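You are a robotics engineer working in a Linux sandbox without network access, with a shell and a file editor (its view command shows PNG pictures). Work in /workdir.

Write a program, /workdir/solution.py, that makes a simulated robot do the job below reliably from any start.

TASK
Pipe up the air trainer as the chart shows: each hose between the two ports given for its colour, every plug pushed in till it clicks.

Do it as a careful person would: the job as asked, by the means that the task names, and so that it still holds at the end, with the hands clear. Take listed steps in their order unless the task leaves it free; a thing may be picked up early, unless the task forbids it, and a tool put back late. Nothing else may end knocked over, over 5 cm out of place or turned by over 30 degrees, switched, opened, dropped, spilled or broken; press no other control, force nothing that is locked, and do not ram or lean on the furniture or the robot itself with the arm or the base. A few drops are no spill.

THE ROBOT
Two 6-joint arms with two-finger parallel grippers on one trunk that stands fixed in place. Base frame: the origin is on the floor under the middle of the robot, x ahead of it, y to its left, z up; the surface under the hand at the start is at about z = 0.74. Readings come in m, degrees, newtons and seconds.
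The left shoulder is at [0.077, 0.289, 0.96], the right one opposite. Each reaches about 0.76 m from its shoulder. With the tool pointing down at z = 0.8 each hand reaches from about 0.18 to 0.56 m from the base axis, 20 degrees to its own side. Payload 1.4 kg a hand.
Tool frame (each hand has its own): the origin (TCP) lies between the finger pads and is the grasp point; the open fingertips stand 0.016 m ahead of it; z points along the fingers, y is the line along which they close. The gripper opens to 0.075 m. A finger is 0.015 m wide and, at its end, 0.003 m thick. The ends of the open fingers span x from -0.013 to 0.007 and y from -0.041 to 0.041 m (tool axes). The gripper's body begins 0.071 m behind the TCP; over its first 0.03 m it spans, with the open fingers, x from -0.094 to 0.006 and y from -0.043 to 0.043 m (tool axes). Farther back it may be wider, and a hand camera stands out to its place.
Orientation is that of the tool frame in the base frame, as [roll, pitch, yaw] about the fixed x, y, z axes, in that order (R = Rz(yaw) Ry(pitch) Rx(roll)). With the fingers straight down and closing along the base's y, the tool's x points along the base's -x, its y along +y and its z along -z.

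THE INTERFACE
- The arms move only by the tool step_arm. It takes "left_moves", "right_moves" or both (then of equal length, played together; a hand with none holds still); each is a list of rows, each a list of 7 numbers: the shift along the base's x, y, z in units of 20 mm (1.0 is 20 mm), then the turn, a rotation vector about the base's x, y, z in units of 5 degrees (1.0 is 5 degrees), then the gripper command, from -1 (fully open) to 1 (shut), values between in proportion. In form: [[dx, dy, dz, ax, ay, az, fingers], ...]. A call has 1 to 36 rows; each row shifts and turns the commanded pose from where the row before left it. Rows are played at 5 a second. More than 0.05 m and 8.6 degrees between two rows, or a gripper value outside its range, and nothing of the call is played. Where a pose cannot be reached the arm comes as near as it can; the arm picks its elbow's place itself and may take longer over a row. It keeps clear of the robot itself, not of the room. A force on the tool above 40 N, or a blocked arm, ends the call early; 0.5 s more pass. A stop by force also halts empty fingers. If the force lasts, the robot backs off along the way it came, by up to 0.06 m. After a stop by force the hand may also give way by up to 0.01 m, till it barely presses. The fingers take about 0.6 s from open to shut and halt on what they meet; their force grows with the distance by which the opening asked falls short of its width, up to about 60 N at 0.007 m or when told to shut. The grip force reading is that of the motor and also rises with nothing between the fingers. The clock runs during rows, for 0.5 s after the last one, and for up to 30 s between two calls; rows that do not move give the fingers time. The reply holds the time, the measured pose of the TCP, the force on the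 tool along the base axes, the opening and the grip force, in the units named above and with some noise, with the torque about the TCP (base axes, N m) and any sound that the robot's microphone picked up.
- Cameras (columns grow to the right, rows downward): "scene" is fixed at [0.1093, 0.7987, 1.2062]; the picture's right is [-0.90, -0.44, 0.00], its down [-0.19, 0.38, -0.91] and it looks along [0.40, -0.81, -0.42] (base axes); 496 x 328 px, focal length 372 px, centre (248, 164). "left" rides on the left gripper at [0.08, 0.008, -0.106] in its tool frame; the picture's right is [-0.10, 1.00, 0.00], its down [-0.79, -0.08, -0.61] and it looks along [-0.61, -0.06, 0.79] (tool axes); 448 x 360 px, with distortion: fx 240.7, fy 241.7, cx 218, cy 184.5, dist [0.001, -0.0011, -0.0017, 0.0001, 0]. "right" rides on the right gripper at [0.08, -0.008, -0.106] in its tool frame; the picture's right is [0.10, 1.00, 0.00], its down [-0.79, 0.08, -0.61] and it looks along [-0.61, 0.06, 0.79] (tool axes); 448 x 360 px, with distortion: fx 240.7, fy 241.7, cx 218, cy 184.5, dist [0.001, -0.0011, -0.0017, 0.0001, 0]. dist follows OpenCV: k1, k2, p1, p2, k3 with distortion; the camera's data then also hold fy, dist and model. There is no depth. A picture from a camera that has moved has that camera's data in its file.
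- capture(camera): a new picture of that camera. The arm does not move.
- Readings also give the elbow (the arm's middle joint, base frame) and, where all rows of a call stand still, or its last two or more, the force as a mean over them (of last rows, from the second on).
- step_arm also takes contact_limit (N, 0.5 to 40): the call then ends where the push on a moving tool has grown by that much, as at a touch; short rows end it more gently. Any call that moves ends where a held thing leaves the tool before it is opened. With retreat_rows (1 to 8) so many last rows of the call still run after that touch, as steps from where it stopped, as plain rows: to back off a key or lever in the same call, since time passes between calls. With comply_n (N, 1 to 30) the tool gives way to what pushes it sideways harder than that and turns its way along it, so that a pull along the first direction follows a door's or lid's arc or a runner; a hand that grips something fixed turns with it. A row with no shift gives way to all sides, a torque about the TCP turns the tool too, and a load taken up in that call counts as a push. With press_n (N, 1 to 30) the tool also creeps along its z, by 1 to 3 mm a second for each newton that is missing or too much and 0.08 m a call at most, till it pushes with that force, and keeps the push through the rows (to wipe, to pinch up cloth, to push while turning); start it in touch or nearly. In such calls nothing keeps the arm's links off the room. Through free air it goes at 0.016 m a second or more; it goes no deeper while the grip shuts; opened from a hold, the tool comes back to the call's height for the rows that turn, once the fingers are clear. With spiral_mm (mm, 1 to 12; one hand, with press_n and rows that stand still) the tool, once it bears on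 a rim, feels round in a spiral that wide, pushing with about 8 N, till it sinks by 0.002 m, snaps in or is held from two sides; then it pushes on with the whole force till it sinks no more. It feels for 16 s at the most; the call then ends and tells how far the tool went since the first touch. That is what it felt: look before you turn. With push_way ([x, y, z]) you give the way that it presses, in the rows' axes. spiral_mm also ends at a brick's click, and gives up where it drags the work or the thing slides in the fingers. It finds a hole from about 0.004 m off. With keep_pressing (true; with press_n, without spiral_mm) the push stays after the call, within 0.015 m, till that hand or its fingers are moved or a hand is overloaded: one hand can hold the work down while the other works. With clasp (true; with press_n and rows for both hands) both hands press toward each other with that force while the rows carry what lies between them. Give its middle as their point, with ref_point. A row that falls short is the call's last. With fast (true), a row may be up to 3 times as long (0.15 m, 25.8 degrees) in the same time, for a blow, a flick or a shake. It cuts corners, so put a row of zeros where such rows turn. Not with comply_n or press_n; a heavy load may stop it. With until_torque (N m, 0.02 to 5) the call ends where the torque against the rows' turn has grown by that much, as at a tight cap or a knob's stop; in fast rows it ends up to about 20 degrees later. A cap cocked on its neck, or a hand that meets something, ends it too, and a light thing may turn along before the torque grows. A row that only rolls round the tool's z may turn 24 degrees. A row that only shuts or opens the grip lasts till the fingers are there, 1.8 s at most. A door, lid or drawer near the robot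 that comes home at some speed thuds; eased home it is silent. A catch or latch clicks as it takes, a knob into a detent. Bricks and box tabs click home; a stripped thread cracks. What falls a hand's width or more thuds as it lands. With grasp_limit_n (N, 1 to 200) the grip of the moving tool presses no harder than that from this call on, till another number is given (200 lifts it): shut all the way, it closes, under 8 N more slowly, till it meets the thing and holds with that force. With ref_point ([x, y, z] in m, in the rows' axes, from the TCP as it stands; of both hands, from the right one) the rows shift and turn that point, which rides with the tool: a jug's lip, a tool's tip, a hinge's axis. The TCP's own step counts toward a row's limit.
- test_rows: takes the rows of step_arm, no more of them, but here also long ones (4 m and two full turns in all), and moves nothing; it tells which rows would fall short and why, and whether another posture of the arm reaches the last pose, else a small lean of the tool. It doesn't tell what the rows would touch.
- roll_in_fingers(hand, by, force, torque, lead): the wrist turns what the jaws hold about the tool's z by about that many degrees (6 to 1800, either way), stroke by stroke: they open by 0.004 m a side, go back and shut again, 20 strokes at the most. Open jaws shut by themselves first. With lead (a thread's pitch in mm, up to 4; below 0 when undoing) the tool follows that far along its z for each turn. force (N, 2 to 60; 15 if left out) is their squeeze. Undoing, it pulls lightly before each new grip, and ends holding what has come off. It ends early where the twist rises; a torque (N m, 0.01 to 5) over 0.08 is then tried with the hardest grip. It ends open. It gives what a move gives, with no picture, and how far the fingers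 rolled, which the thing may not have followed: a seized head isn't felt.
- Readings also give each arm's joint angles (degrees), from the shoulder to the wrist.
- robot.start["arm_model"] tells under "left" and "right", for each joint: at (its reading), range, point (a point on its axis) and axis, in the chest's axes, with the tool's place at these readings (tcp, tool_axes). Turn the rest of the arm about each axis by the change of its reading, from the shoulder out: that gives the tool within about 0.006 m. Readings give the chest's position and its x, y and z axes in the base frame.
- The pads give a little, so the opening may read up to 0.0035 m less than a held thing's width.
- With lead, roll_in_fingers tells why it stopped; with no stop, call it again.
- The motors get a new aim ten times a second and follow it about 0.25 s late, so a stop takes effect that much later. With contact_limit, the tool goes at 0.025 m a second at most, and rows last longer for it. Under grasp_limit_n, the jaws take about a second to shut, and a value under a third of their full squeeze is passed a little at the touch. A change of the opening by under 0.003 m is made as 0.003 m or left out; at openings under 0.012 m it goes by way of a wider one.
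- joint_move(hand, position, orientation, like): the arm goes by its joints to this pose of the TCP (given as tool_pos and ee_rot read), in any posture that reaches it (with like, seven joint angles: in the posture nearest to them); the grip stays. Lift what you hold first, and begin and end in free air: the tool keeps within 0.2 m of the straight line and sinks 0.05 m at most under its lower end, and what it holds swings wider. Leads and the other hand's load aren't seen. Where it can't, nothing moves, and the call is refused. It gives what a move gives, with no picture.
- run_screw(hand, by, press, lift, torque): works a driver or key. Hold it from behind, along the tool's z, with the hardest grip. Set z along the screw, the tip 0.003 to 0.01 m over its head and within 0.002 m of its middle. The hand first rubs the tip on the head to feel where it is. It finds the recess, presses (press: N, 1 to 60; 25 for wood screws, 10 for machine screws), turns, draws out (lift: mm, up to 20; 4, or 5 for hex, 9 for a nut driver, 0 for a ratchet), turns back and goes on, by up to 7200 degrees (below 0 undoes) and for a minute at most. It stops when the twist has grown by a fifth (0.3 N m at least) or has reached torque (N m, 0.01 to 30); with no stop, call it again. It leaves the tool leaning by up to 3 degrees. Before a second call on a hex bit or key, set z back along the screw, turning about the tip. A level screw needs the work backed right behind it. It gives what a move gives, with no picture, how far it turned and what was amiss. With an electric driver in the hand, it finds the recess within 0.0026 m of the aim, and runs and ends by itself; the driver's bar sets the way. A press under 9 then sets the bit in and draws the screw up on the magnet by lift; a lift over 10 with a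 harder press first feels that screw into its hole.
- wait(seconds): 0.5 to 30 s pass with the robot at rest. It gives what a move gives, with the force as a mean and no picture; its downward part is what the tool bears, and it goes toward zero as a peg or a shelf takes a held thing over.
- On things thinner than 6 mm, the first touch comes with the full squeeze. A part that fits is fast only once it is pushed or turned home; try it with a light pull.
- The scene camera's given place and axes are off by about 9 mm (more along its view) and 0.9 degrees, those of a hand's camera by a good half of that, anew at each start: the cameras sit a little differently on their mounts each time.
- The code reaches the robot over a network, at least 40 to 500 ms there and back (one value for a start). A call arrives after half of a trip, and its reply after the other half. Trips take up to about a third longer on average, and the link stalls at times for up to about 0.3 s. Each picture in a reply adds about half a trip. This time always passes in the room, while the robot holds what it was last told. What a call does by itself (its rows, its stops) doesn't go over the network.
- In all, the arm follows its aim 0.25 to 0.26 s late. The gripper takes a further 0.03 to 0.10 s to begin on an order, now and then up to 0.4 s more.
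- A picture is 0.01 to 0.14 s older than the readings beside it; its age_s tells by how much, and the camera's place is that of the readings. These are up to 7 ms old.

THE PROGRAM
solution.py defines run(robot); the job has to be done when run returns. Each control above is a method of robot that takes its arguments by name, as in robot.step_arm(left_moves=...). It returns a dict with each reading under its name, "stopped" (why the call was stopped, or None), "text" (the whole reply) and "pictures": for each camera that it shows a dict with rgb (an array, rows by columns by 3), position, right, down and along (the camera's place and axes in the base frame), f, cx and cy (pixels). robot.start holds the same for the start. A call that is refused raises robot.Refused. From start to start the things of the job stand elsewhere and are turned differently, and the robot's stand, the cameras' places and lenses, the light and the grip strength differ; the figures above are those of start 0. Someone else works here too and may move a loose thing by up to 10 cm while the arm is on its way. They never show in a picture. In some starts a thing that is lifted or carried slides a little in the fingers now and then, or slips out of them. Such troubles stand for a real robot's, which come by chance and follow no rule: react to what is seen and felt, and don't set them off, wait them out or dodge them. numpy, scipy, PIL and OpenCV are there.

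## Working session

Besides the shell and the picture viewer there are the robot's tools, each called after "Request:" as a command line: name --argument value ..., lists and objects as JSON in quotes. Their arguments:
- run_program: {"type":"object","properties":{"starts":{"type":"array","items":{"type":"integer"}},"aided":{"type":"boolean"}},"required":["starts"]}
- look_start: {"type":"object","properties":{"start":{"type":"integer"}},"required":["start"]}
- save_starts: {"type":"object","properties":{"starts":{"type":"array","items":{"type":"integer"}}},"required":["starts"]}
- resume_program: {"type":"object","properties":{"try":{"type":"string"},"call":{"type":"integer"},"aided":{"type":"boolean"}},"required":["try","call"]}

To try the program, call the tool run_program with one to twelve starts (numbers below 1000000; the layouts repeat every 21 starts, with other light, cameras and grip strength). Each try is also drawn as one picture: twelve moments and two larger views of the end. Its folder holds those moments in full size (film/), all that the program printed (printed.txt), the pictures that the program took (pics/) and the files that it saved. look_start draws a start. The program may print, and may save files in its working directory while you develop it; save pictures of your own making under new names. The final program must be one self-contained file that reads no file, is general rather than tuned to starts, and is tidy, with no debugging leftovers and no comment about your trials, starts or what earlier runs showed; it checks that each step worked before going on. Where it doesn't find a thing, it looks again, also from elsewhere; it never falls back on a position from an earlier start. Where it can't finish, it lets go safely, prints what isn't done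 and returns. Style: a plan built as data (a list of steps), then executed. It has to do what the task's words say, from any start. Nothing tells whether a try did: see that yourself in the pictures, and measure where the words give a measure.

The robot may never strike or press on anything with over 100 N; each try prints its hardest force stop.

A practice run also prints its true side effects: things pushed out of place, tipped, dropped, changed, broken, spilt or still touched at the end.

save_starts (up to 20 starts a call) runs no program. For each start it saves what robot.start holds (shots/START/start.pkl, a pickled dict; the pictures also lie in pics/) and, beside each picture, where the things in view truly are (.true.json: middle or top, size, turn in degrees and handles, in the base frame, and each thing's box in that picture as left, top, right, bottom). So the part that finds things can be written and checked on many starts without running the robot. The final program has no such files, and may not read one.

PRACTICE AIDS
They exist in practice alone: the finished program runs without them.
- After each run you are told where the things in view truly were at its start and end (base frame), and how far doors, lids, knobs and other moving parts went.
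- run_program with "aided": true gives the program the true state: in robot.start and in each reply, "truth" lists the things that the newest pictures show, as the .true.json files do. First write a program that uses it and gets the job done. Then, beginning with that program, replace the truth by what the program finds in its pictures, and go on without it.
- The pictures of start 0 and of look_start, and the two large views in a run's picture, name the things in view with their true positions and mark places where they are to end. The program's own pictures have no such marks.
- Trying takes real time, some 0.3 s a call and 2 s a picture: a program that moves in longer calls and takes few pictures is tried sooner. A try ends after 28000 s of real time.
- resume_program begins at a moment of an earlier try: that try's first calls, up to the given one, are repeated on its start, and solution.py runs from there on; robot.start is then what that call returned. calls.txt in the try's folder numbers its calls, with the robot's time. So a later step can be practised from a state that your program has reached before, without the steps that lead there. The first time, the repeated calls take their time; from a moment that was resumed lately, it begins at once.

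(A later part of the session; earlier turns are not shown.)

View /workdir/runs/019_start0/film.png

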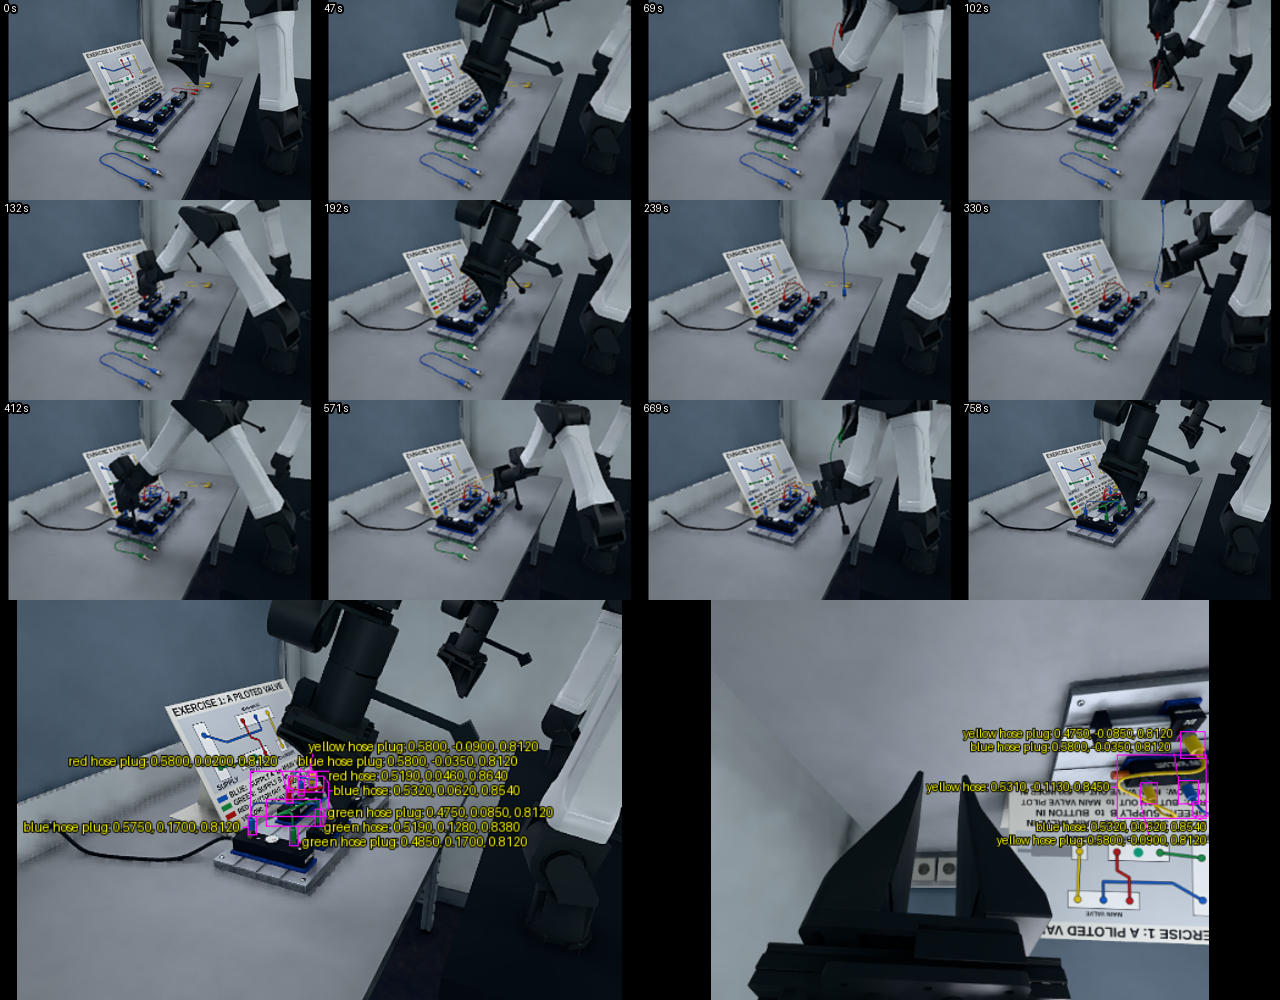

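```bash
cd /workdir && grep -E " (X|!) |> |sink|steepen|feel_in" runs/019_start1/trace.txt | grep -v "> take_h\|> insert\|> let_h" | cut -c1-190; echo; echo ======; grep -v sight runs/019_start3/trace.txt | cut -c1-220 | tail -60
```

```text
0 0s > find_trainer
3 4s < find_trainer  = None  <403 -171 747 t90> <431 -219 747 t90>
3 4s > calibrate left
10 17s < calibrate  = None  <403 -171 747 t90> <431 -219 747 t90>
10 17s > calibrate right
18 28s < calibrate  = None  <403 -171 747 t90> <431 -219 747 t90>
18 28s > pick_up red
22 34s      touch_down [441.7, -213.2, 770.8] F [-3.0, -1.1, -0.7] <403 -171 747 t90> <431 -219 747 t90>
23 36s      touch_down [441.7, -213.4, 761.2] F [-2.1, -0.6, -2.2] <403 -171 747 t90> <431 -219 747 t90>
24 38s < close_on [right red] = None R(435 -218 747 t90 a80 g12.9) <403 -171 747 t90> <431 -219 747 t90>
25 44s < pick_up  = None R(452 -212 1091 t11 a80 g12.9) <444 -176 882 t23> <445 -212 1087 t12>
25 44s > hand_over red
42 67s < at_rest [left red] =  R(363 -26 1094 t10 a80 g12.9) <381 10 877 t11> <357 -30 1091 t11>
49 74s < at_rest [left red] =  R(363 -25 1094 t10 a80 g12.9) <381 10 877 t11> <357 -30 1090 t11>
49 74s < side_grasp [left] = [P(377 16 853 az-48 el9) P(376 19 890 az-56 el45)] R(363 -25 1094 t10 a80 g12.9) <381 10 877 t11> <357 -30 1090 t11>
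54 80s < at_rest [left red] =  R(363 -26 1094 t10 a80 g12.9) <381 10 877 t11> <357 -30 1090 t11>
58 85s < close_on [left red] = None L(383 15 878 t9 a54 g13.0) R(363 -25 1094 t10 a80 g12.9) <383 12 877 t11> <357 -30 1090 t11>
59 85s < take_hanging  = None L(383 15 879 t9 a54 g13.0) R(363 -25 1094 t10 a80 g12.9) <383 12 877 t11> <357 -30 1090 t11>
62 91s < let_hang  = None L(363 25 1088 t15 a54 g13.0) <362 20 1089 t13> <360 -11 890 t28>
69 98s < at_rest [right red] =  L(362 25 1089 t15 a54 g13.0) <362 20 1089 t13> <360 -9 889 t29>
73 102s < at_rest [right red] =  L(362 25 1090 t15 a54 g13.0) <362 20 1090 t13> <359 -9 890 t29>
73 102s < side_grasp [right] = [P(358 4 868 az-66 el29) P(364 -19 896 az88 el80)] L(362 25 1090 t15 a54 g13.0) <362 20 1090 t13> <359 -9 890 t29>
78 109s < at_rest [right red] =  L(362 25 1090 t15 a54 g13.0) <362 20 1090 t13> <359 -9 890 t29>
81 113s < close_on [right red] = None L(362 25 1090 t15 a54 g13.0) R(363 -7 890 t29 a54 g13.0) <362 20 1091 t13> <363 -8 890 t29>
82 113s < take_hanging  = None L(362 25 1090 t15 a54 g13.0) R(364 -7 891 t29 a54 g13.0) <362 20 1091 t13> <363 -8 890 t29>
82 113s < hand_over  = None L(362 25 1090 t15 a54 g13.0) R(364 -7 891 t29 a54 g13.0) <362 20 1091 t13> <363 -8 890 t29>
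82 113s > plug_in red main valve PILOT
82 113s < approach [left main valve PILOT] = -40 L(362 25 1090 t15 a54 g13.0) R(364 -7 891 t29 a54 g13.0) <362 20 1091 t13> <363 -8 890 t29>
82 113s < standby [right red] = P(541 -20 915 az25 el54) L(362 25 1090 t15 a54 g13.0) R(364 -7 891 t29 a54 g13.0) <362 20 1091 t13> <363 -8 890 t29>
86 121s < line_up [left red] = None L(580 124 835 t0 a54 g12.9) R(545 -17 905 t1 a54 g13.0) <580 118 834 t2> <545 -16 903 t1>
89 123s < line_up [left red] = None L(580 124 829 t0 a54 g12.9) R(545 -17 905 t1 a54 g13.0) <580 120 828 t2> <545 -16 903 t1>
90 123s < tip_offset [left main valve PILOT] = [-3.1, 2.6, 2.0] L(580 124 829 t0 a54 g12.9) R(545 -17 905 t1 a54 g13.0) <580 119 828 t2> <545 -16 903 t1>
92 127s < tip_offset [left main valve PILOT] = [-2.7, 2.8, -2.1] L(580 124 825 t0 a54 g12.9) R(545 -17 905 t1 a54 g13.0) <581 120 824 t2> <545 -16 902 t1>
94 132s < tip_offset [left main valve PILOT] = [-2.7, 2.7, -3.4] L(581 124 824 t1 a54 g12.9) R(545 -17 904 t1 a54 g13.0) <581 120 823 t3> <545 -16 902 t1>
94 132s < feel_in [left main valve PILOT] = True L(581 124 824 t1 a54 g12.9) R(545 -17 904 t1 a54 g13.0) <581 120 823 t3> <545 -16 902 t1>
95 134s      push [570.7, 130.2, 826.9] F [-4.3, 0.8, 11.0] <581 119 818 t2> <544 -16 902 t1>
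96 136s      push [572.8, 128.0, 829.9] F [-3.5, 4.6, 8.8] <580 120 818 t1> <544 -16 902 t1>
96 136s < push [left] = False L(579 122 817 t0 a54 g12.9) R(545 -17 904 t1 a54 g13.0) <580 120 818 t1> <544 -16 902 t1>
97 136s < tip_offset [left main valve PILOT] = [-2.6, 2.7, -8.7] L(580 124 818 t1 a54 g12.9) R(545 -17 904 t1 a54 g13.0) <580 120 818 t1> <544 -16 902 t1>
97 136s < sink [left main valve PILOT] = 0.008659 L(580 124 818 t1 a54 g12.9) R(545 -17 904 t1 a54 g13.0) <580 120 818 t1> <544 -16 902 t1>
102 144s < close_on [left red] = None L(583 122 817 t0 a21 g13.0) R(545 -17 904 t1 a54 g13.0) <580 120 818 t1> <545 -16 901 t2>
102 144s < steepen [left red main valve PILOT] = None L(583 122 817 t0 a21 g13.0) R(545 -17 904 t1 a54 g13.0) <580 120 818 t1> <545 -16 901 t2>
103 145s      push [573.6, 128.2, 822.1] F [-2.9, 0.5, 17.4] <580 120 816 t1> <544 -16 902 t2>
104 147s    ! play ['heard: snap'] 
104 147s      push [570.5, 129.9, 814.5] F [-2.4, 1.4, 24.5] <580 120 812 t1> <544 -16 902 t2>
105 148s      push [574.3, 127.5, 820.2] F [7.6, -1.2, 10.6] <579 120 812 t2> <544 -16 901 t2>
105 148s < push [left] = True L(581 122 809 t2 a21 g12.9) R(545 -17 904 t1 a54 g13.0) <579 120 812 t2> <544 -16 901 t2>
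105 148s < insert  = None L(581 122 809 t2 a21 g12.9) R(545 -17 904 t1 a54 g13.0) <579 120 812 t2> <544 -16 901 t2>
107 151s < plug_in  = None R(545 -17 904 t1 a54 g13.0) <579 120 812 t2> <544 -16 901 t2>
107 151s > plug_in red button OUT
107 151s < approach [right button OUT] = 40 R(545 -17 904 t1 a54 g13.0) <579 120 812 t2> <544 -16 901 t2>
113 160s < line_up [right red] = None R(475 94 833 t0 a54 g13.0) <580 120 812 t1> <473 93 832 t1>
117 163s < line_up [right red] = None R(475 93 829 t0 a54 g13.0) <580 120 812 t1> <474 94 830 t1>
118 163s < tip_offset [right button OUT] = [-2.7, -2.3, 2.7] R(475 94 830 t0 a54 g13.0) <580 120 812 t1> <474 94 830 t1>
120 167s < tip_offset [right button OUT] = [-1.1, -1.0, -3.0] R(476 96 824 t0 a54 g13.0) <580 120 812 t1> <475 95 824 t1>
120 167s < feel_in [right button OUT] = True R(476 96 824 t0 a54 g13.0) <580 120 812 t1> <475 95 824 t1>
121 170s      push [468.9, 88.8, 830.2] F [4.8, 4.3, 5.9] <580 120 812 t1> <475 95 822 t2>
122 172s      push [471.4, 90.4, 834.5] F [4.7, 3.0, 1.1] <580 120 812 t1> <475 95 822 t1>
122 172s < push [right] = False R(477 95 823 t0 a54 g13.0) <580 120 812 t1> <475 95 822 t1>
123 172s < tip_offset [right button OUT] = [-1.1, -1.0, -4.8] R(477 95 823 t0 a54 g13.0) <580 120 812 t1> <475 95 822 t1>
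124 175s      push [470.8, 90.6, 829.8] F [2.0, 1.8, 10.2] <580 120 812 t1> <477 96 822 t6>
125 176s      push [473.0, 92.4, 833.2] F [2.0, 2.6, 0.6] <580 120 812 t1> <477 96 821 t5>
125 176s < push [right] = False R(478 97 821 t4 a54 g13.0) <580 120 812 t1> <477 96 821 t5>
126 176s < tip_offset [right button OUT] = [-1.3, -1.2, -6.1] R(478 96 821 t4 a54 g13.0) <580 120 812 t1> <477 96 821 t5>
127 179s      push [467.8, 87.2, 825.4] F [4.4, 3.7, 4.0] <580 120 812 t1> <475 94 818 t2>
128 180s      push [468.6, 90.1, 829.1] F [4.4, 2.3, 1.9] <580 120 812 t1> <474 94 818 t3>
128 180s < push [right] = False R(475 95 818 t4 a54 g13.0) <580 120 812 t1> <474 94 818 t3>
129 180s < tip_offset [right button OUT] = [-1.0, -0.9, -9.0] R(476 94 818 t4 a54 g13.0) <580 120 812 t1> <474 94 818 t3>
129 180s < sink [right button OUT] = 0.00897 R(476 94 818 t4 a54 g13.0) <580 120 812 t1> <474 94 818 t3>
134 188s < close_on [right red] = None R(480 96 818 t0 a25 g13.2) <580 120 812 t1> <475 96 818 t2>
134 188s < steepen [right red button OUT] = None R(480 96 818 t0 a25 g13.2) <580 120 812 t1> <475 96 818 t2>
135 190s      push [472.0, 87.2, 822.0] F [-4.8, -4.1, 12.5] <580 120 812 t0> <475 95 817 t1>
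136 192s    ! play ['heard: snap'] 
136 192s      push [469.8, 84.9, 813.6] F [0.2, 2.1, 18.9] <580 120 812 t0> <475 95 812 t1>
137 193s      push [473.3, 88.5, 820.4] F [5.5, 6.0, 6.5] <580 120 812 t0> <475 95 812 t1>
137 193s < push [right] = True R(479 94 811 t2 a25 g13.0) <580 120 812 t0> <475 95 812 t1>
137 193s < insert  = None R(479 94 811 t2 a25 g13.0) <580 120 812 t0> <475 95 812 t1>
139 197s < plug_in  = None  <580 120 812 t0> <475 95 812 t1>
139 197s > pick_up blue
146 209s      touch_down [466.8, 524.9, 759.4] F [-9.6, -5.2, 1.5] <460 574 747 t90> <463 519 747 t90>
147 211s < close_on [left blue] = None L(466 525 747 t90 a89 g12.7) <460 574 747 t90> <463 517 747 t90>
148 217s < pick_up  = None L(418 496 1192 t21 a89 g12.7) <542 609 899 t21> <415 488 1190 t22>
148 217s > hand_over blue
171 249s < at_rest [right blue] =  L(360 25 1195 t20 a89 g12.7) <373 -22 867 t3> <356 22 1192 t21>
175 254s < at_rest [right blue] =  L(360 25 1195 t20 a89 g12.7) <373 -22 867 t3> <356 22 1192 t21>
175 254s < side_grasp [right] = [P(376 -20 842 az-78 el2) P(371 -28 877 az56 el60)] L(360 25 1195 t20 a89 g12.7) <373 -22 867 t3> <356 22 1192 t21>
183 263s < at_rest [right blue] =  L(360 26 1195 t20 a89 g12.7) <373 -22 867 t3> <356 22 1192 t21>
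186 267s < close_on [right blue] = None L(360 25 1195 t20 a89 g12.7) R(376 -21 866 t2 a58 g13.0) <375 -23 867 t3> <356 22 1192 t21>
187 267s < take_hanging  = None L(360 25 1195 t20 a89 g12.7) R(376 -21 867 t2 a58 g13.0) <375 -23 867 t3> <356 22 1192 t21>
190 274s < let_hang  = None R(365 -33 1195 t12 a58 g12.9) <364 -33 1194 t13> <377 -9 891 t23>
221 307s < at_rest [left blue] =  R(365 -33 1196 t12 a58 g12.9) <364 -33 1195 t13> <361 -9 890 t24>
228 314s < at_rest [left blue] =  R(365 -33 1195 t12 a58 g12.9) <364 -32 1195 t13> <361 -9 890 t24>
228 314s < side_grasp [left] = [P(358 -15 869 az63 el25) P(365 5 898 az-97 el77)] R(365 -33 1195 t12 a58 g12.9) <364 -32 1195 t13> <361 -9 890 t24>
236 324s < at_rest [left blue] =  R(365 -32 1195 t12 a58 g12.9) <364 -32 1195 t13> <360 -9 890 t24>
239 328s < close_on [left blue] = None L(362 -6 892 t25 a54 g13.2) R(365 -32 1195 t12 a58 g12.9) <364 -32 1195 t13> <361 -9 890 t24>
240 328s < take_hanging  = None L(362 -7 891 t25 a54 g13.2) R(365 -32 1195 t12 a58 g12.9) <364 -32 1195 t13> <361 -9 890 t24>
240 328s < hand_over  = None L(362 -7 891 t25 a54 g13.2) R(365 -32 1195 t12 a58 g12.9) <364 -32 1195 t13> <361 -9 890 t24>
240 328s > plug_in blue main valve IN
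240 328s < approach [right main valve IN] = 60 L(362 -7 891 t25 a54 g13.2) R(365 -32 1195 t12 a58 g12.9) <364 -32 1195 t13> <361 -9 890 t24>
240 328s < standby [left blue] = P(535 257 913 az-25 el54) L(362 -7 891 t25 a54 g13.2) R(365 -32 1195 t12 a58 g12.9) <364 -32 1195 t13> <361 -9 890 t24>
245 338s < line_up [right blue] = None L(541 253 897 t1 a54 g13.2) R(582 64 835 t0 a58 g12.9) <580 61 834 t2> <539 251 898 t1>
247 339s < line_up [right blue] = None L(541 253 897 t1 a54 g13.2) R(581 62 830 t0 a58 g12.9) <578 60 830 t1> <539 251 898 t1>
248 339s < tip_offset [right main valve IN] = [-2.0, -5.0, 2.7] L(541 253 897 t1 a54 g13.2) R(581 62 830 t1 a58 g12.9) <578 60 830 t1> <539 251 898 t1>
250 343s < tip_offset [right main valve IN] = [-2.4, -1.9, 0.1] L(540 253 896 t1 a54 g13.2) R(580 64 827 t0 a58 g12.9) <577 63 827 t1> <539 251 897 t1>
252 348s < tip_offset [right main valve IN] = [-0.0, -0.4, -2.7] L(541 253 896 t1 a54 g13.2) R(583 66 825 t0 a58 g12.9) <580 64 824 t2> <539 251 897 t1>
254 352s < tip_offset [right main valve IN] = [-0.1, -0.3, -4.8] L(541 253 896 t1 a54 g13.2) R(583 66 822 t0 a58 g12.9) <580 65 822 t1> <539 251 897 t1>
254 352s < feel_in [right main valve IN] = True L(541 253 896 t1 a54 g13.2) R(583 66 822 t0 a58 g12.9) <580 65 822 t1> <539 251 897 t1>
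255 355s      push [579.2, 54.4, 825.3] F [7.3, 5.9, 4.9] <580 65 819 t1> <539 251 897 t1>
256 356s      push [581.7, 55.2, 829.5] F [2.4, 3.7, -2.0] <580 64 819 t2> <539 251 897 t1>
256 356s < push [right] = False L(540 253 896 t1 a54 g13.2) R(585 62 820 t0 a58 g12.9) <580 64 819 t2> <539 251 897 t1>
257 356s < tip_offset [right main valve IN] = [0.0, -0.4, -7.9] L(540 253 896 t1 a54 g13.2) R(583 64 820 t0 a58 g12.9) <580 64 819 t2> <539 251 897 t1>
258 359s      push [578.2, 57.5, 825.0] F [6.8, 7.0, 6.2] <580 66 819 t2> <540 253 897 t1>
259 360s      push [580.3, 59.2, 829.6] F [8.0, 8.2, -0.7] <580 66 819 t2> <541 254 897 t1>
259 360s < push [right] = False L(542 255 897 t1 a54 g13.2) R(584 65 819 t3 a58 g12.9) <580 66 819 t2> <541 254 897 t1>
260 360s < tip_offset [right main valve IN] = [-0.3, -0.7, -8.1] L(542 255 897 t1 a54 g13.2) R(583 67 819 t3 a58 g12.9) <580 66 819 t2> <541 255 897 t1>
260 360s < sink [right main valve IN] = 0.008089 L(542 255 897 t1 a54 g13.2) R(583 67 819 t3 a58 g12.9) <580 66 819 t2> <541 255 897 t1>
265 368s < close_on [right blue] = None L(545 255 899 t1 a54 g13.0) R(581 67 817 t1 a39 g13.0) <581 66 819 t2> <544 254 900 t1>
265 368s < steepen [right blue main valve IN] = None L(545 255 899 t1 a54 g13.0) R(581 67 817 t1 a39 g13.0) <581 66 819 t2> <544 254 900 t1>
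266 371s      push [576.7, 59.4, 825.6] F [4.6, 4.0, 14.1] <581 66 817 t2> <544 254 900 t1>
267 372s      push [574.1, 56.9, 818.3] F [4.5, 6.5, 16.6] <580 65 815 t1> <543 254 900 t1>
268 374s    ! play ['heard: snap'] 
268 374s      push [572.3, 55.4, 811.5] F [5.3, 7.1, 22.9] <580 65 812 t1> <543 254 900 t1>
269 376s      push [578.1, 59.7, 824.4] F [-12.5, -3.6, 1.5] <580 65 812 t0> <544 254 900 t1>
269 376s < push [right] = True L(545 255 899 t1 a54 g13.0) R(581 64 810 t2 a39 g13.0) <580 65 812 t0> <544 254 900 t1>
269 376s < insert  = None L(545 255 899 t1 a54 g13.0) R(581 64 810 t2 a39 g13.0) <580 65 812 t0> <544 254 900 t1>
271 380s < plug_in  = None L(545 255 899 t1 a54 g13.0) <580 65 812 t0> <544 254 900 t1>
271 380s > plug_in blue supply A
271 380s < approach [left supply A] = -40 L(545 255 899 t1 a54 g13.0) <580 65 812 t0> <544 254 900 t1>
276 388s < line_up [left blue] = None L(575 274 834 t0 a54 g13.0) <580 65 812 t0> <573 269 834 t0>
278 389s < line_up [left blue] = None L(575 273 830 t0 a54 g13.0) <580 65 812 t0> <574 270 829 t0>
279 389s < tip_offset [left supply A] = [-3.0, 2.2, 2.9] L(575 273 829 t0 a54 g13.0) <580 65 812 t0> <574 270 830 t1>
281 393s < tip_offset [left supply A] = [-1.9, 2.1, -3.4] L(576 273 823 t0 a54 g13.0) <580 65 812 t0> <575 270 823 t1>
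281 393s < feel_in [left supply A] = True L(576 273 823 t0 a54 g13.0) <580 65 812 t0> <575 270 823 t1>
282 396s      push [567.7, 278.2, 827.5] F [-2.6, -1.2, 8.7] <580 65 812 t0> <575 270 818 t1>
283 397s      push [569.6, 277.4, 830.2] F [-2.8, 1.1, 5.8] <580 65 812 t0> <575 270 818 t1>
283 397s < push [left] = False L(576 272 817 t1 a54 g13.0) <580 65 812 t0> <575 270 818 t1>
284 397s < tip_offset [left supply A] = [-1.7, 2.0, -9.1] L(576 273 817 t1 a54 g13.0) <580 65 812 t0> <575 270 818 t1>
284 397s < sink [left supply A] = 0.009126 L(576 273 817 t1 a54 g13.0) <580 65 812 t0> <575 270 818 t1>
288 404s < close_on [left blue] = None L(578 271 818 t0 a22 g13.0) <580 65 812 t0> <575 270 818 t1>
288 404s < steepen [left blue supply A] = None L(578 271 818 t0 a22 g13.0) <580 65 812 t0> <575 270 818 t1>
289 406s      push [573.9, 274.1, 826.8] F [-6.0, -0.4, 14.3] <580 65 812 t0> <575 269 814 t2>
290 408s    ! play ['heard: snap'] 
290 408s      push [570.0, 274.4, 820.4] F [-4.6, 1.8, 25.4] <580 65 812 t0> <575 270 812 t1>
291 409s      push [574.1, 273.3, 826.0] F [5.9, 1.9, 10.8] <580 65 812 t0> <575 270 812 t1>
291 409s < push [left] = True L(578 271 811 t1 a22 g12.9) <580 65 812 t0> <575 270 812 t1>
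291 409s < insert  = None L(578 271 811 t1 a22 g12.9) <580 65 812 t0> <575 270 812 t1>
293 412s < plug_in  = None  <580 65 812 t0> <575 270 812 t1>
< truncated lines 148-208 >
... [left] = True L(477 17 815 t1 a21 g12.9) <580 10 812 t0> <475 15 813 t0>
410 577s < insert  = None L(477 17 815 t1 a21 g12.9) <580 10 812 t0> <475 15 813 t0>
412 580s < plug_in  = None  <580 10 812 t0> <475 15 813 t0>
412 580s > pick_up green
414 584s X pick_up the green plug does not lie as expected  <374 360 747 t90> <403 312 747 t90>
414 584s > pick_up green
421 594s      touch_down [386.0, 365.4, 758.6] F [-0.7, 0.1, 6.2] <374 360 747 t90> <403 312 747 t90>
422 595s < close_on [left green] = None L(379 360 747 t90 a70 g12.9) <374 359 747 t90> <403 312 747 t90>
423 602s < pick_up  = None L(397 365 1065 t2 a70 g12.9) <391 365 1060 t3> <449 370 866 t10>
423 602s > hand_over green
434 620s < at_rest [right green] =  L(360 30 1067 t1 a70 g12.9) <357 32 1061 t3> <377 -3 862 t8>
438 625s < at_rest [right green] =  L(360 30 1067 t1 a70 g12.9) <356 32 1061 t3> <377 -3 862 t8>
438 625s < side_grasp [right] = [P(376 -0 837 az-5 el9) P(377 -7 873 az62 el50)] L(360 30 1067 t1 a70 g12.9) <356 32 1061 t3> <377 -3 862 t8>
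443 630s < at_rest [right green] =  L(360 30 1067 t1 a70 g12.9) <356 32 1061 t3> <377 -3 862 t8>
446 635s < close_on [right green] = None L(360 30 1067 t1 a70 g12.9) R(380 -0 863 t9 a54 g12.9) <356 32 1061 t3> <378 -5 861 t10>
447 635s < take_hanging  = None L(360 30 1067 t1 a70 g12.9) R(380 -0 863 t9 a54 g12.9) <356 32 1061 t3> <378 -5 861 t10>
450 641s < let_hang  = None R(362 -33 1072 t16 a54 g12.9) <357 -3 882 t32> <361 -37 1069 t14>
466 656s < at_rest [left green] =  R(361 -33 1072 t16 a54 g12.9) <360 -7 880 t32> <361 -37 1069 t14>
473 664s < at_rest [left green] =  R(361 -33 1072 t16 a54 g12.9) <360 -7 880 t32> <360 -37 1069 t14>
473 664s < side_grasp [left] = [P(354 -16 860 az57 el32) P(364 8 888 az-93 el81)] R(361 -33 1072 t16 a54 g12.9) <360 -7 880 t32> <360 -37 1069 t14>
478 670s < at_rest [left green] =  R(361 -33 1073 t16 a54 g12.9) <360 -7 880 t32> <360 -37 1069 t14>
482 675s < close_on [left green] = None L(362 -4 882 t32 a54 g13.0) R(361 -33 1073 t16 a54 g12.9) <362 -7 880 t29> <360 -37 1069 t14>
483 675s < take_hanging  = None L(362 -4 881 t32 a54 g13.0) R(361 -33 1073 t16 a54 g12.9) <362 -7 880 t29> <360 -37 1069 t14>
483 675s < hand_over  = None L(362 -4 881 t32 a54 g13.0) R(361 -33 1073 t16 a54 g12.9) <362 -7 880 t29> <360 -37 1069 t14>
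483 675s > plug_in green button IN
483 675s < approach [right button IN] = 32 L(362 -4 881 t32 a54 g13.0) R(361 -33 1073 t16 a54 g12.9) <362 -7 880 t29> <360 -37 1069 t14>
483 675s < standby [left green] = P(385 283 913 az-55 el54) L(362 -4 881 t32 a54 g13.0) R(361 -33 1073 t16 a54 g12.9) <362 -7 880 t29> <360 -37 1069 t14>
488 685s < line_up [right green] = None L(388 281 899 t1 a54 g12.9) R(475 183 833 t0 a54 g12.9) <385 278 899 t4> <471 179 831 t2>
491 687s < line_up [right green] = None L(388 281 899 t1 a54 g12.9) R(474 183 830 t0 a54 g12.9) <385 278 899 t4> <470 180 830 t2>
492 687s < tip_offset [right button IN] = [-3.1, -4.1, 3.3] L(388 281 899 t1 a54 g12.9) R(475 183 831 t0 a54 g12.9) <385 278 899 t4> <470 180 830 t2>
494 691s < tip_offset [right button IN] = [-1.0, 1.0, 0.7] L(387 281 898 t1 a54 g12.9) R(477 188 828 t1 a54 g12.9) <385 278 899 t4> <472 185 827 t1>
496 695s < tip_offset [right button IN] = [0.9, 2.5, 0.7] L(387 281 898 t1 a54 g12.9) R(479 188 828 t1 a54 g12.9) <385 278 899 t4> <474 186 827 t1>
498 699s < tip_offset [right button IN] = [2.7, 1.6, -3.1] L(387 280 898 t1 a54 g12.9) R(481 188 825 t0 a54 g12.9) <385 278 898 t4> <476 185 823 t2>
498 699s < feel_in [right button IN] = True L(387 280 898 t1 a54 g12.9) R(481 188 825 t0 a54 g12.9) <385 278 898 t4> <476 185 823 t2>
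499 702s      push [473.5, 181.8, 826.9] F [-0.4, -1.7, 6.3] <385 278 898 t4> <476 185 819 t3>
500 703s      push [476.0, 183.3, 831.1] F [3.8, 5.7, 2.4] <384 278 898 t4> <476 185 819 t2>
500 703s < push [right] = False L(387 280 898 t1 a54 g12.9) R(481 187 820 t1 a54 g12.9) <384 278 898 t4> <476 185 819 t2>
501 703s < tip_offset [right button IN] = [2.7, 1.8, -7.7] L(387 280 898 t1 a54 g12.9) R(481 188 820 t1 a54 g12.9) <384 278 898 t4> <476 185 819 t2>
502 706s      push [475.3, 182.9, 825.4] F [-5.3, -4.9, 10.8] <384 278 898 t4> <477 186 819 t5>
503 707s      push [477.4, 184.2, 830.1] F [0.9, 6.3, 6.5] <384 278 898 t4> <476 186 818 t4>
503 707s < push [right] = False L(387 280 898 t1 a54 g12.9) R(482 187 818 t4 a54 g12.9) <384 278 898 t4> <476 186 818 t4>
504 707s < tip_offset [right button IN] = [1.7, 1.1, -8.0] L(387 280 898 t1 a54 g12.9) R(481 188 819 t4 a54 g12.9) <384 278 898 t4> <476 186 818 t4>
505 710s      push [470.4, 180.7, 823.8] F [-2.8, -1.0, 12.2] <384 278 898 t4> <474 184 817 t4>
506 711s      push [470.8, 184.2, 829.8] F [4.1, 5.8, 4.0] <384 278 898 t4> <474 184 817 t4>
506 711s < push [right] = False L(387 280 898 t1 a54 g12.9) R(477 188 819 t5 a54 g12.9) <384 278 898 t4> <474 184 817 t4>
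507 711s < tip_offset [right button IN] = [2.4, 1.6, -9.1] L(387 280 898 t1 a54 g12.9) R(479 187 819 t5 a54 g12.9) <384 278 898 t4> <474 184 817 t4>
507 711s < sink [right button IN] = 0.009085 L(387 280 898 t1 a54 g12.9) R(479 187 819 t5 a54 g12.9) <384 278 898 t4> <474 184 817 t4>
512 718s < close_on [right green] = None L(387 280 898 t1 a54 g12.9) R(478 186 819 t0 a39 g13.0) <385 278 898 t4> <476 185 817 t1>
512 718s < steepen [right green button IN] = None L(387 280 898 t1 a54 g12.9) R(478 186 819 t0 a39 g13.0) <385 278 898 t4> <476 185 817 t1>
513 721s      push [470.9, 177.7, 825.1] F [-3.4, -3.4, 12.4] <384 278 898 t4> <476 185 817 t2>
514 723s    ! play ['heard: snap'] 
514 723s      push [469.0, 176.0, 816.0] F [-2.7, -1.0, 19.0] <384 278 898 t4> <475 185 812 t2>
515 724s      push [473.3, 179.5, 825.1] F [2.1, 6.0, 8.0] <384 278 898 t4> <475 184 812 t2>
515 724s < push [right] = True L(387 280 898 t1 a54 g12.9) R(479 184 812 t2 a39 g13.0) <384 278 898 t4> <475 184 812 t2>
515 724s < insert  = None L(387 280 898 t1 a54 g12.9) R(479 184 812 t2 a39 g13.0) <384 278 898 t4> <475 184 812 t2>
517 728s < plug_in  = None L(387 280 898 t1 a54 g12.9) <385 278 898 t4> <475 184 812 t2>
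517 728s > plug_in green supply B
517 728s < approach [left supply B] = -40 L(387 280 898 t1 a54 g12.9) <385 278 898 t4> <475 184 812 t2>
521 736s < line_up [left green] = None L(485 273 835 t0 a54 g12.9) <483 271 834 t3> <475 185 812 t1>
525 740s < line_up [left green] = None L(485 275 829 t0 a54 g12.9) <483 270 827 t3> <475 185 812 t1>
526 740s < tip_offset [left supply B] = [-3.1, 1.8, 1.2] L(485 274 829 t0 a54 g12.9) <483 270 827 t3> <475 185 812 t1>
528 744s < tip_offset [left supply B] = [-0.4, 0.8, -0.2] L(488 272 827 t0 a54 g12.9) <486 269 826 t3> <475 185 812 t1>
530 748s < tip_offset [left supply B] = [-0.4, 0.8, -3.0] L(488 272 824 t0 a54 g12.9) <486 269 823 t3> <475 185 812 t1>
530 748s < feel_in [left supply B] = True L(488 272 824 t0 a54 g12.9) <486 269 823 t3> <475 185 812 t1>
531 751s      push [480.4, 278.7, 827.7] F [-1.5, -1.6, 10.8] <486 269 819 t3> <475 185 812 t1>
532 752s      push [482.2, 278.7, 829.9] F [-1.0, -0.1, 7.0] <486 269 819 t2> <475 185 812 t1>
532 752s < push [left] = False L(488 274 819 t0 a54 g12.9) <486 269 819 t2> <475 185 812 t1>
533 752s < tip_offset [left supply B] = [-0.4, 1.0, -7.2] L(488 273 820 t0 a54 g12.9) <486 269 819 t2> <475 185 812 t1>
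534 755s      push [481.0, 276.3, 827.6] F [-8.8, 4.6, 20.4] <486 269 818 t4> <475 185 812 t1>
535 756s      push [483.1, 276.0, 830.3] F [-2.1, 5.6, 10.5] <486 269 818 t4> <475 185 812 t1>
535 756s < push [left] = False L(488 272 819 t3 a54 g12.9) <486 269 818 t4> <475 185 812 t1>
536 756s < tip_offset [left supply B] = [-1.4, 1.6, -7.2] L(488 272 820 t3 a54 g12.9) <486 269 818 t4> <475 185 812 t1>
537 758s      push [478.4, 280.0, 825.5] F [-7.7, 2.1, 18.9] <484 271 817 t3> <475 185 812 t1>
538 759s      push [480.3, 279.5, 828.1] F [-8.2, 2.1, 11.9] <484 271 817 t3> <475 185 812 t1>
538 759s < push [left] = False L(486 274 818 t5 a54 g12.9) <484 271 817 t3> <475 185 812 t1>
539 759s < tip_offset [left supply B] = [-1.0, 1.4, -9.0] L(486 274 818 t5 a54 g12.9) <484 271 817 t3> <475 185 812 t1>
539 759s < sink [left supply B] = 0.009019 L(486 274 818 t5 a54 g12.9) <484 271 817 t3> <475 185 812 t1>
544 767s < close_on [left green] = None L(489 271 818 t0 a22 g13.0) <485 270 817 t1> <475 185 812 t1>
544 767s < steepen [left green supply B] = None L(489 271 818 t0 a22 g13.0) <485 270 817 t1> <475 185 812 t1>
545 769s      push [483.4, 276.1, 827.0] F [-2.8, -0.8, 16.5] <485 270 814 t1> <475 185 812 t1>
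546 771s    ! play ['heard: snap'] 
546 771s      push [479.7, 277.6, 822.9] F [-2.3, -0.1, 23.6] <485 270 812 t1> <475 185 812 t1>
547 772s      push [484.0, 277.2, 826.7] F [4.0, 0.0, 11.5] <485 270 812 t2> <475 185 812 t1>
547 772s < push [left] = True L(488 274 812 t1 a22 g12.9) <485 270 812 t2> <475 185 812 t1>
547 772s < insert  = None L(488 274 812 t1 a22 g12.9) <485 270 812 t2> <475 185 812 t1>
549 775s < plug_in  = None  <485 270 812 t1> <475 185 812 t1>
549 775s > finish
550 777s < finish  = None  <485 270 812 t1> <475 185 812 t1>

======
194 316s > take_hanging left blue
198 320s < at_rest [left blue] =  R(361 -35 1192 t12 a58 g13.7) <375 -8 882 t30> <356 -28 1189 t14>
202 325s < at_rest [left blue] =  R(361 -34 1192 t12 a58 g13.7) <375 -8 882 t30> <356 -28 1189 t14>
202 325s   hose [400.5, -17.5, 997.2] [-18.0, 0.0, 0.0]
202 325s < side_grasp [left] = [P(366 -4 863 az-21 el32) P(384 -3 895 az-106 el58)] R(361 -34 1192 t12 a58 g13.7) <375 -8 882 t30> <356 -28 1189 t14>
207 333s < at_rest [left blue] =  R(361 -34 1191 t12 a58 g13.7) <375 -8 882 t30> <356 -28 1189 t14>
211 340s < close_on [left blue] = None L(378 -10 885 t32 a66 g12.9) R(361 -34 1191 t12 a58 g13.7) <373 -17 882 t32> <356 -28 1189 t14>
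212 340s < take_hanging  = None L(378 -10 884 t32 a66 g12.9) R(361 -34 1191 t12 a58 g13.7) <373 -17 882 t32> <356 -28 1189 t14>
212 340s < hand_over  = None L(378 -10 884 t32 a66 g12.9) R(361 -34 1191 t12 a58 g13.7) <373 -17 882 t32> <356 -28 1189 t14>
212 340s > plug_in blue main valve IN
212 340s < approach [right main valve IN] = 40 L(378 -10 884 t32 a66 g12.9) R(361 -34 1191 t12 a58 g13.7) <373 -17 882 t32> <356 -28 1189 t14>
212 340s < standby [left blue] = P(533 110 911 az-25 el66) L(378 -10 884 t32 a66 g12.9) R(361 -34 1191 t12 a58 g13.7) <373 -17 882 t32> <356 -28 1189 t14>
213 346s > insert right blue main valve IN 40
215 348s < line_up [right blue] = None L(541 108 902 t1 a66 g12.9) R(579 -87 836 t0 a58 g13.7) <542 101 899 t2> <577 -92 835 t2>
217 350s < line_up [right blue] = None L(540 108 901 t1 a66 g12.9) R(580 -87 831 t0 a58 g13.7) <542 101 899 t2> <577 -90 829 t2>
218 350s < tip_offset [right main valve IN] = [-3.0, -5.7, 1.7] L(540 108 901 t1 a66 g12.9) R(580 -89 831 t0 a58 g13.7) <542 101 899 t2> <577 -90 829 t2>
220 354s < tip_offset [right main valve IN] = [-1.8, -1.5, -1.3] L(540 108 901 t1 a66 g12.9) R(581 -85 828 t0 a58 g13.7) <542 101 899 t2> <579 -86 826 t2>
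222 359s < tip_offset [right main valve IN] = [-1.1, -1.2, -3.3] L(540 108 901 t1 a66 g12.9) R(582 -85 826 t0 a58 g13.7) <542 101 899 t2> <579 -85 824 t2>
222 359s < feel_in [right main valve IN] = True L(540 108 901 t1 a66 g12.9) R(582 -85 826 t0 a58 g13.7) <542 101 899 t2> <579 -85 824 t2>
223 362s      push [575.7, -91.2, 827.0] F [-1.0, 1.2, 7.5] <542 101 898 t2> <580 -86 818 t1>
224 363s      push [578.1, -90.3, 829.6] F [-2.3, -0.7, 7.1] <542 101 898 t2> <580 -86 818 t2>
224 363s < push [right] = False L(540 108 901 t1 a66 g12.9) R(583 -86 819 t0 a58 g13.7) <542 101 898 t2> <580 -86 818 t2>
225 363s < tip_offset [right main valve IN] = [-0.7, -0.8, -9.1] L(540 108 901 t1 a66 g12.9) R(582 -85 820 t1 a58 g13.7) <542 101 898 t2> <580 -86 818 t2>
225 363s < sink [right main valve IN] = 0.009062 L(540 108 901 t1 a66 g12.9) R(582 -85 820 t1 a58 g13.7) <542 101 898 t2> <580 -86 818 t2>
230 373s < close_on [right blue] = None L(540 108 900 t1 a66 g12.9) R(582 -83 820 t0 a26 g13.7) <542 102 898 t2> <580 -85 818 t1>
230 373s < steepen [right blue main valve IN] = None L(540 108 900 t1 a66 g12.9) R(582 -83 820 t0 a26 g13.7) <542 102 898 t2> <580 -85 818 t1>
231 374s      push [575.8, -88.3, 826.5] F [4.1, 1.7, 16.1] <542 102 898 t2> <580 -85 817 t1>
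232 376s    ! play ['heard: snap'] 
232 376s      push [572.9, -89.9, 818.5] F [-2.8, -0.8, 22.9] <542 102 898 t2> <580 -86 812 t2>
233 377s      push [577.3, -89.7, 823.5] F [-2.2, 0.8, 8.6] <542 102 898 t2> <580 -86 812 t2>
233 377s < push [right] = True L(540 108 900 t1 a66 g12.9) R(581 -86 810 t1 a26 g13.7) <542 102 898 t2> <580 -86 812 t2>
233 377s < insert  = None L(540 108 900 t1 a66 g12.9) R(581 -86 810 t1 a26 g13.7) <542 102 898 t2> <580 -86 812 t2>
235 386s < plug_in  = None L(540 108 900 t0 a66 g12.9) <542 102 898 t2> <580 -85 812 t1>
235 386s > plug_in blue supply A
235 386s < approach [left supply A] = -40 L(540 108 900 t0 a66 g12.9) <542 102 898 t2> <580 -85 812 t1>
237 391s > insert left blue supply A -40
241 395s < line_up [left blue] = None L(576 123 838 t1 a66 g12.9) <579 117 837 t3> <580 -85 812 t1>
244 398s < line_up [left blue] = None L(573 123 831 t0 a66 g12.9) <577 118 832 t3> <580 -85 812 t1>
245 398s < tip_offset [left supply A] = [-3.3, 3.2, 3.8] L(573 124 832 t0 a66 g12.9) <577 118 832 t3> <580 -85 812 t1>
247 403s < tip_offset [left supply A] = [-1.7, 0.9, -1.4] L(575 121 827 t0 a66 g12.9) <579 115 827 t3> <580 -85 812 t1>
249 407s < tip_offset [left supply A] = [1.3, -0.2, -2.2] L(578 121 826 t1 a66 g12.9) <582 114 826 t3> <580 -85 812 t1>
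251 412s < tip_offset [left supply A] = [-4.3, -4.9, -11.4] L(573 116 817 t1 a66 g12.9) <577 110 817 t2> <580 -85 812 t1>
251 412s < feel_in [left supply A] = True L(573 116 817 t1 a66 g12.9) <577 110 817 t2> <580 -85 812 t1>
252 415s      push [564.0, 121.6, 821.4] F [-3.5, 1.3, 11.7] <576 110 817 t3> <580 -85 812 t1>
253 416s      push [566.1, 120.5, 825.4] F [-0.6, 1.2, 4.0] <576 110 817 t3> <580 -85 812 t1>
253 416s < push [left] = False L(572 115 816 t1 a66 g12.9) <576 110 817 t3> <580 -85 812 t1>
254 416s < tip_offset [left supply A] = [-4.2, -5.0, -11.5] L(573 116 817 t1 a66 g12.9) <576 110 817 t3> <580 -85 812 t1>
254 416s < sink [left supply A] = 0.01148 L(573 116 817 t1 a66 g12.9) <576 110 817 t3> <580 -85 812 t1>
260 427s X close_on the fingers missed the blue plug  <590 81 766 t88> <580 -85 812 t1>
260 427s X steepen the fingers missed the blue plug  <590 81 766 t88> <580 -85 812 t1>
260 427s X insert the fingers missed the blue plug  <590 81 766 t88> <580 -85 812 t1>
260 427s X plug_in the fingers missed the blue plug  <590 81 766 t88> <580 -85 812 t1>
260 427s > pick_up blue
278 455s X pick_up no blue plug is to be seen that a hand can take  <590 81 766 t88> <580 -85 812 t1>
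278 455s > pick_up blue
296 483s X pick_up no blue plug is to be seen that a hand can take  <590 81 766 t88> <580 -85 812 t1>
296 483s > pick_up blue
314 511s X pick_up no blue plug is to be seen that a hand can take  <590 81 766 t88> <580 -85 812 t1>
314 511s limit
314 511s real 1199
```

```bash
cd /workdir && grep -E " (X|!) |> plug_in|> pick" runs/019_start2/trace.txt | cut -c1-200
```

```text
18 35s > pick_up red
65 119s > plug_in red main valve PILOT
91 168s    ! play [] stopped in row 7 (left hand): the force on the tool passed its limit at 48 N (the readings are from after the stop); the commanded pose is now the mea
120 214s    ! play [] stopped in row 3 (left hand): the force on the tool passed its limit at 51 N (the readings are from after the stop); the commanded pose is now the mea
130 232s    ! play ['heard: snap'] 
133 238s > plug_in red button OUT
157 285s    ! play ['heard: snap'] 
160 291s > pick_up blue
227 410s > plug_in blue main valve IN
270 499s    ! play ['heard: snap'] 
273 505s > plug_in blue supply A
318 591s    ! play ['heard: snap'] 
321 596s > pick_up yellow
374 693s > plug_in yellow main valve OUT
399 741s    ! play ['heard: snap'] 
402 746s > plug_in yellow cylinder IN
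428 797s    ! play ['heard: snap'] 
431 802s > pick_up green
483 895s > plug_in green button IN
503 935s    ! play ['heard: snap'] 
506 941s > plug_in green supply B
525 977s    ! play [] stopped in row 3 (left hand): the force on the tool passed its limit at 46 N (the readings are from after the stop); the commanded pose is now the mea
532 989s    ! play [] stopped in row 4 (left hand): the force on the tool passed its limit at 45 N (the readings are from after the stop); the commanded pose is now the mea
540 1001s    ! play [] stopped in row 4 (left hand): the force on the tool passed its limit at 44 N (the readings are from after the stop); the commanded pose is now the mea
541 1002s X insert the green plug did not click in supply B L(488 169 815 t3 a21 g12.9) <484 170 815 t2> <475 85 812 t0>
541 1002s X plug_in the green plug did not click in supply B L(488 169 815 t3 a21 g12.9) <484 170 815 t2> <475 85 812 t0>
541 1002s > pick_up green
541 1002s > plug_in green button IN
541 1002s > plug_in green supply B
610 1147s X insert the green plug did not go into supply B L(480 172 830 t2 a21 g12.9) <476 173 826 t4> <475 85 812 t0>
610 1147s X plug_in the green plug did not go into supply B L(480 172 830 t2 a21 g12.9) <476 173 826 t4> <475 85 812 t0>
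610 1147s > pick_up green
610 1147s > plug_in green button IN
610 1147s > plug_in green supply B
669 1262s X insert the green plug did not go into supply B L(488 171 830 t0 a21 g12.9) <483 171 827 t3> <475 85 812 t0>
669 1262s X plug_in the green plug did not go into supply B L(488 171 830 t0 a21 g12.9) <483 171 827 t3> <475 85 812 t0>
669 1262s > pick_up green
669 1262s > plug_in green button IN
669 1262s > plug_in green supply B
730 1382s X insert the green plug did not go into supply B L(490 173 828 t1 a21 g12.9) <485 171 827 t4> <475 85 812 t0>
730 1382s X plug_in the green plug did not go into supply B L(490 173 828 t1 a21 g12.9) <485 171 827 t4> <475 85 812 t0>
```

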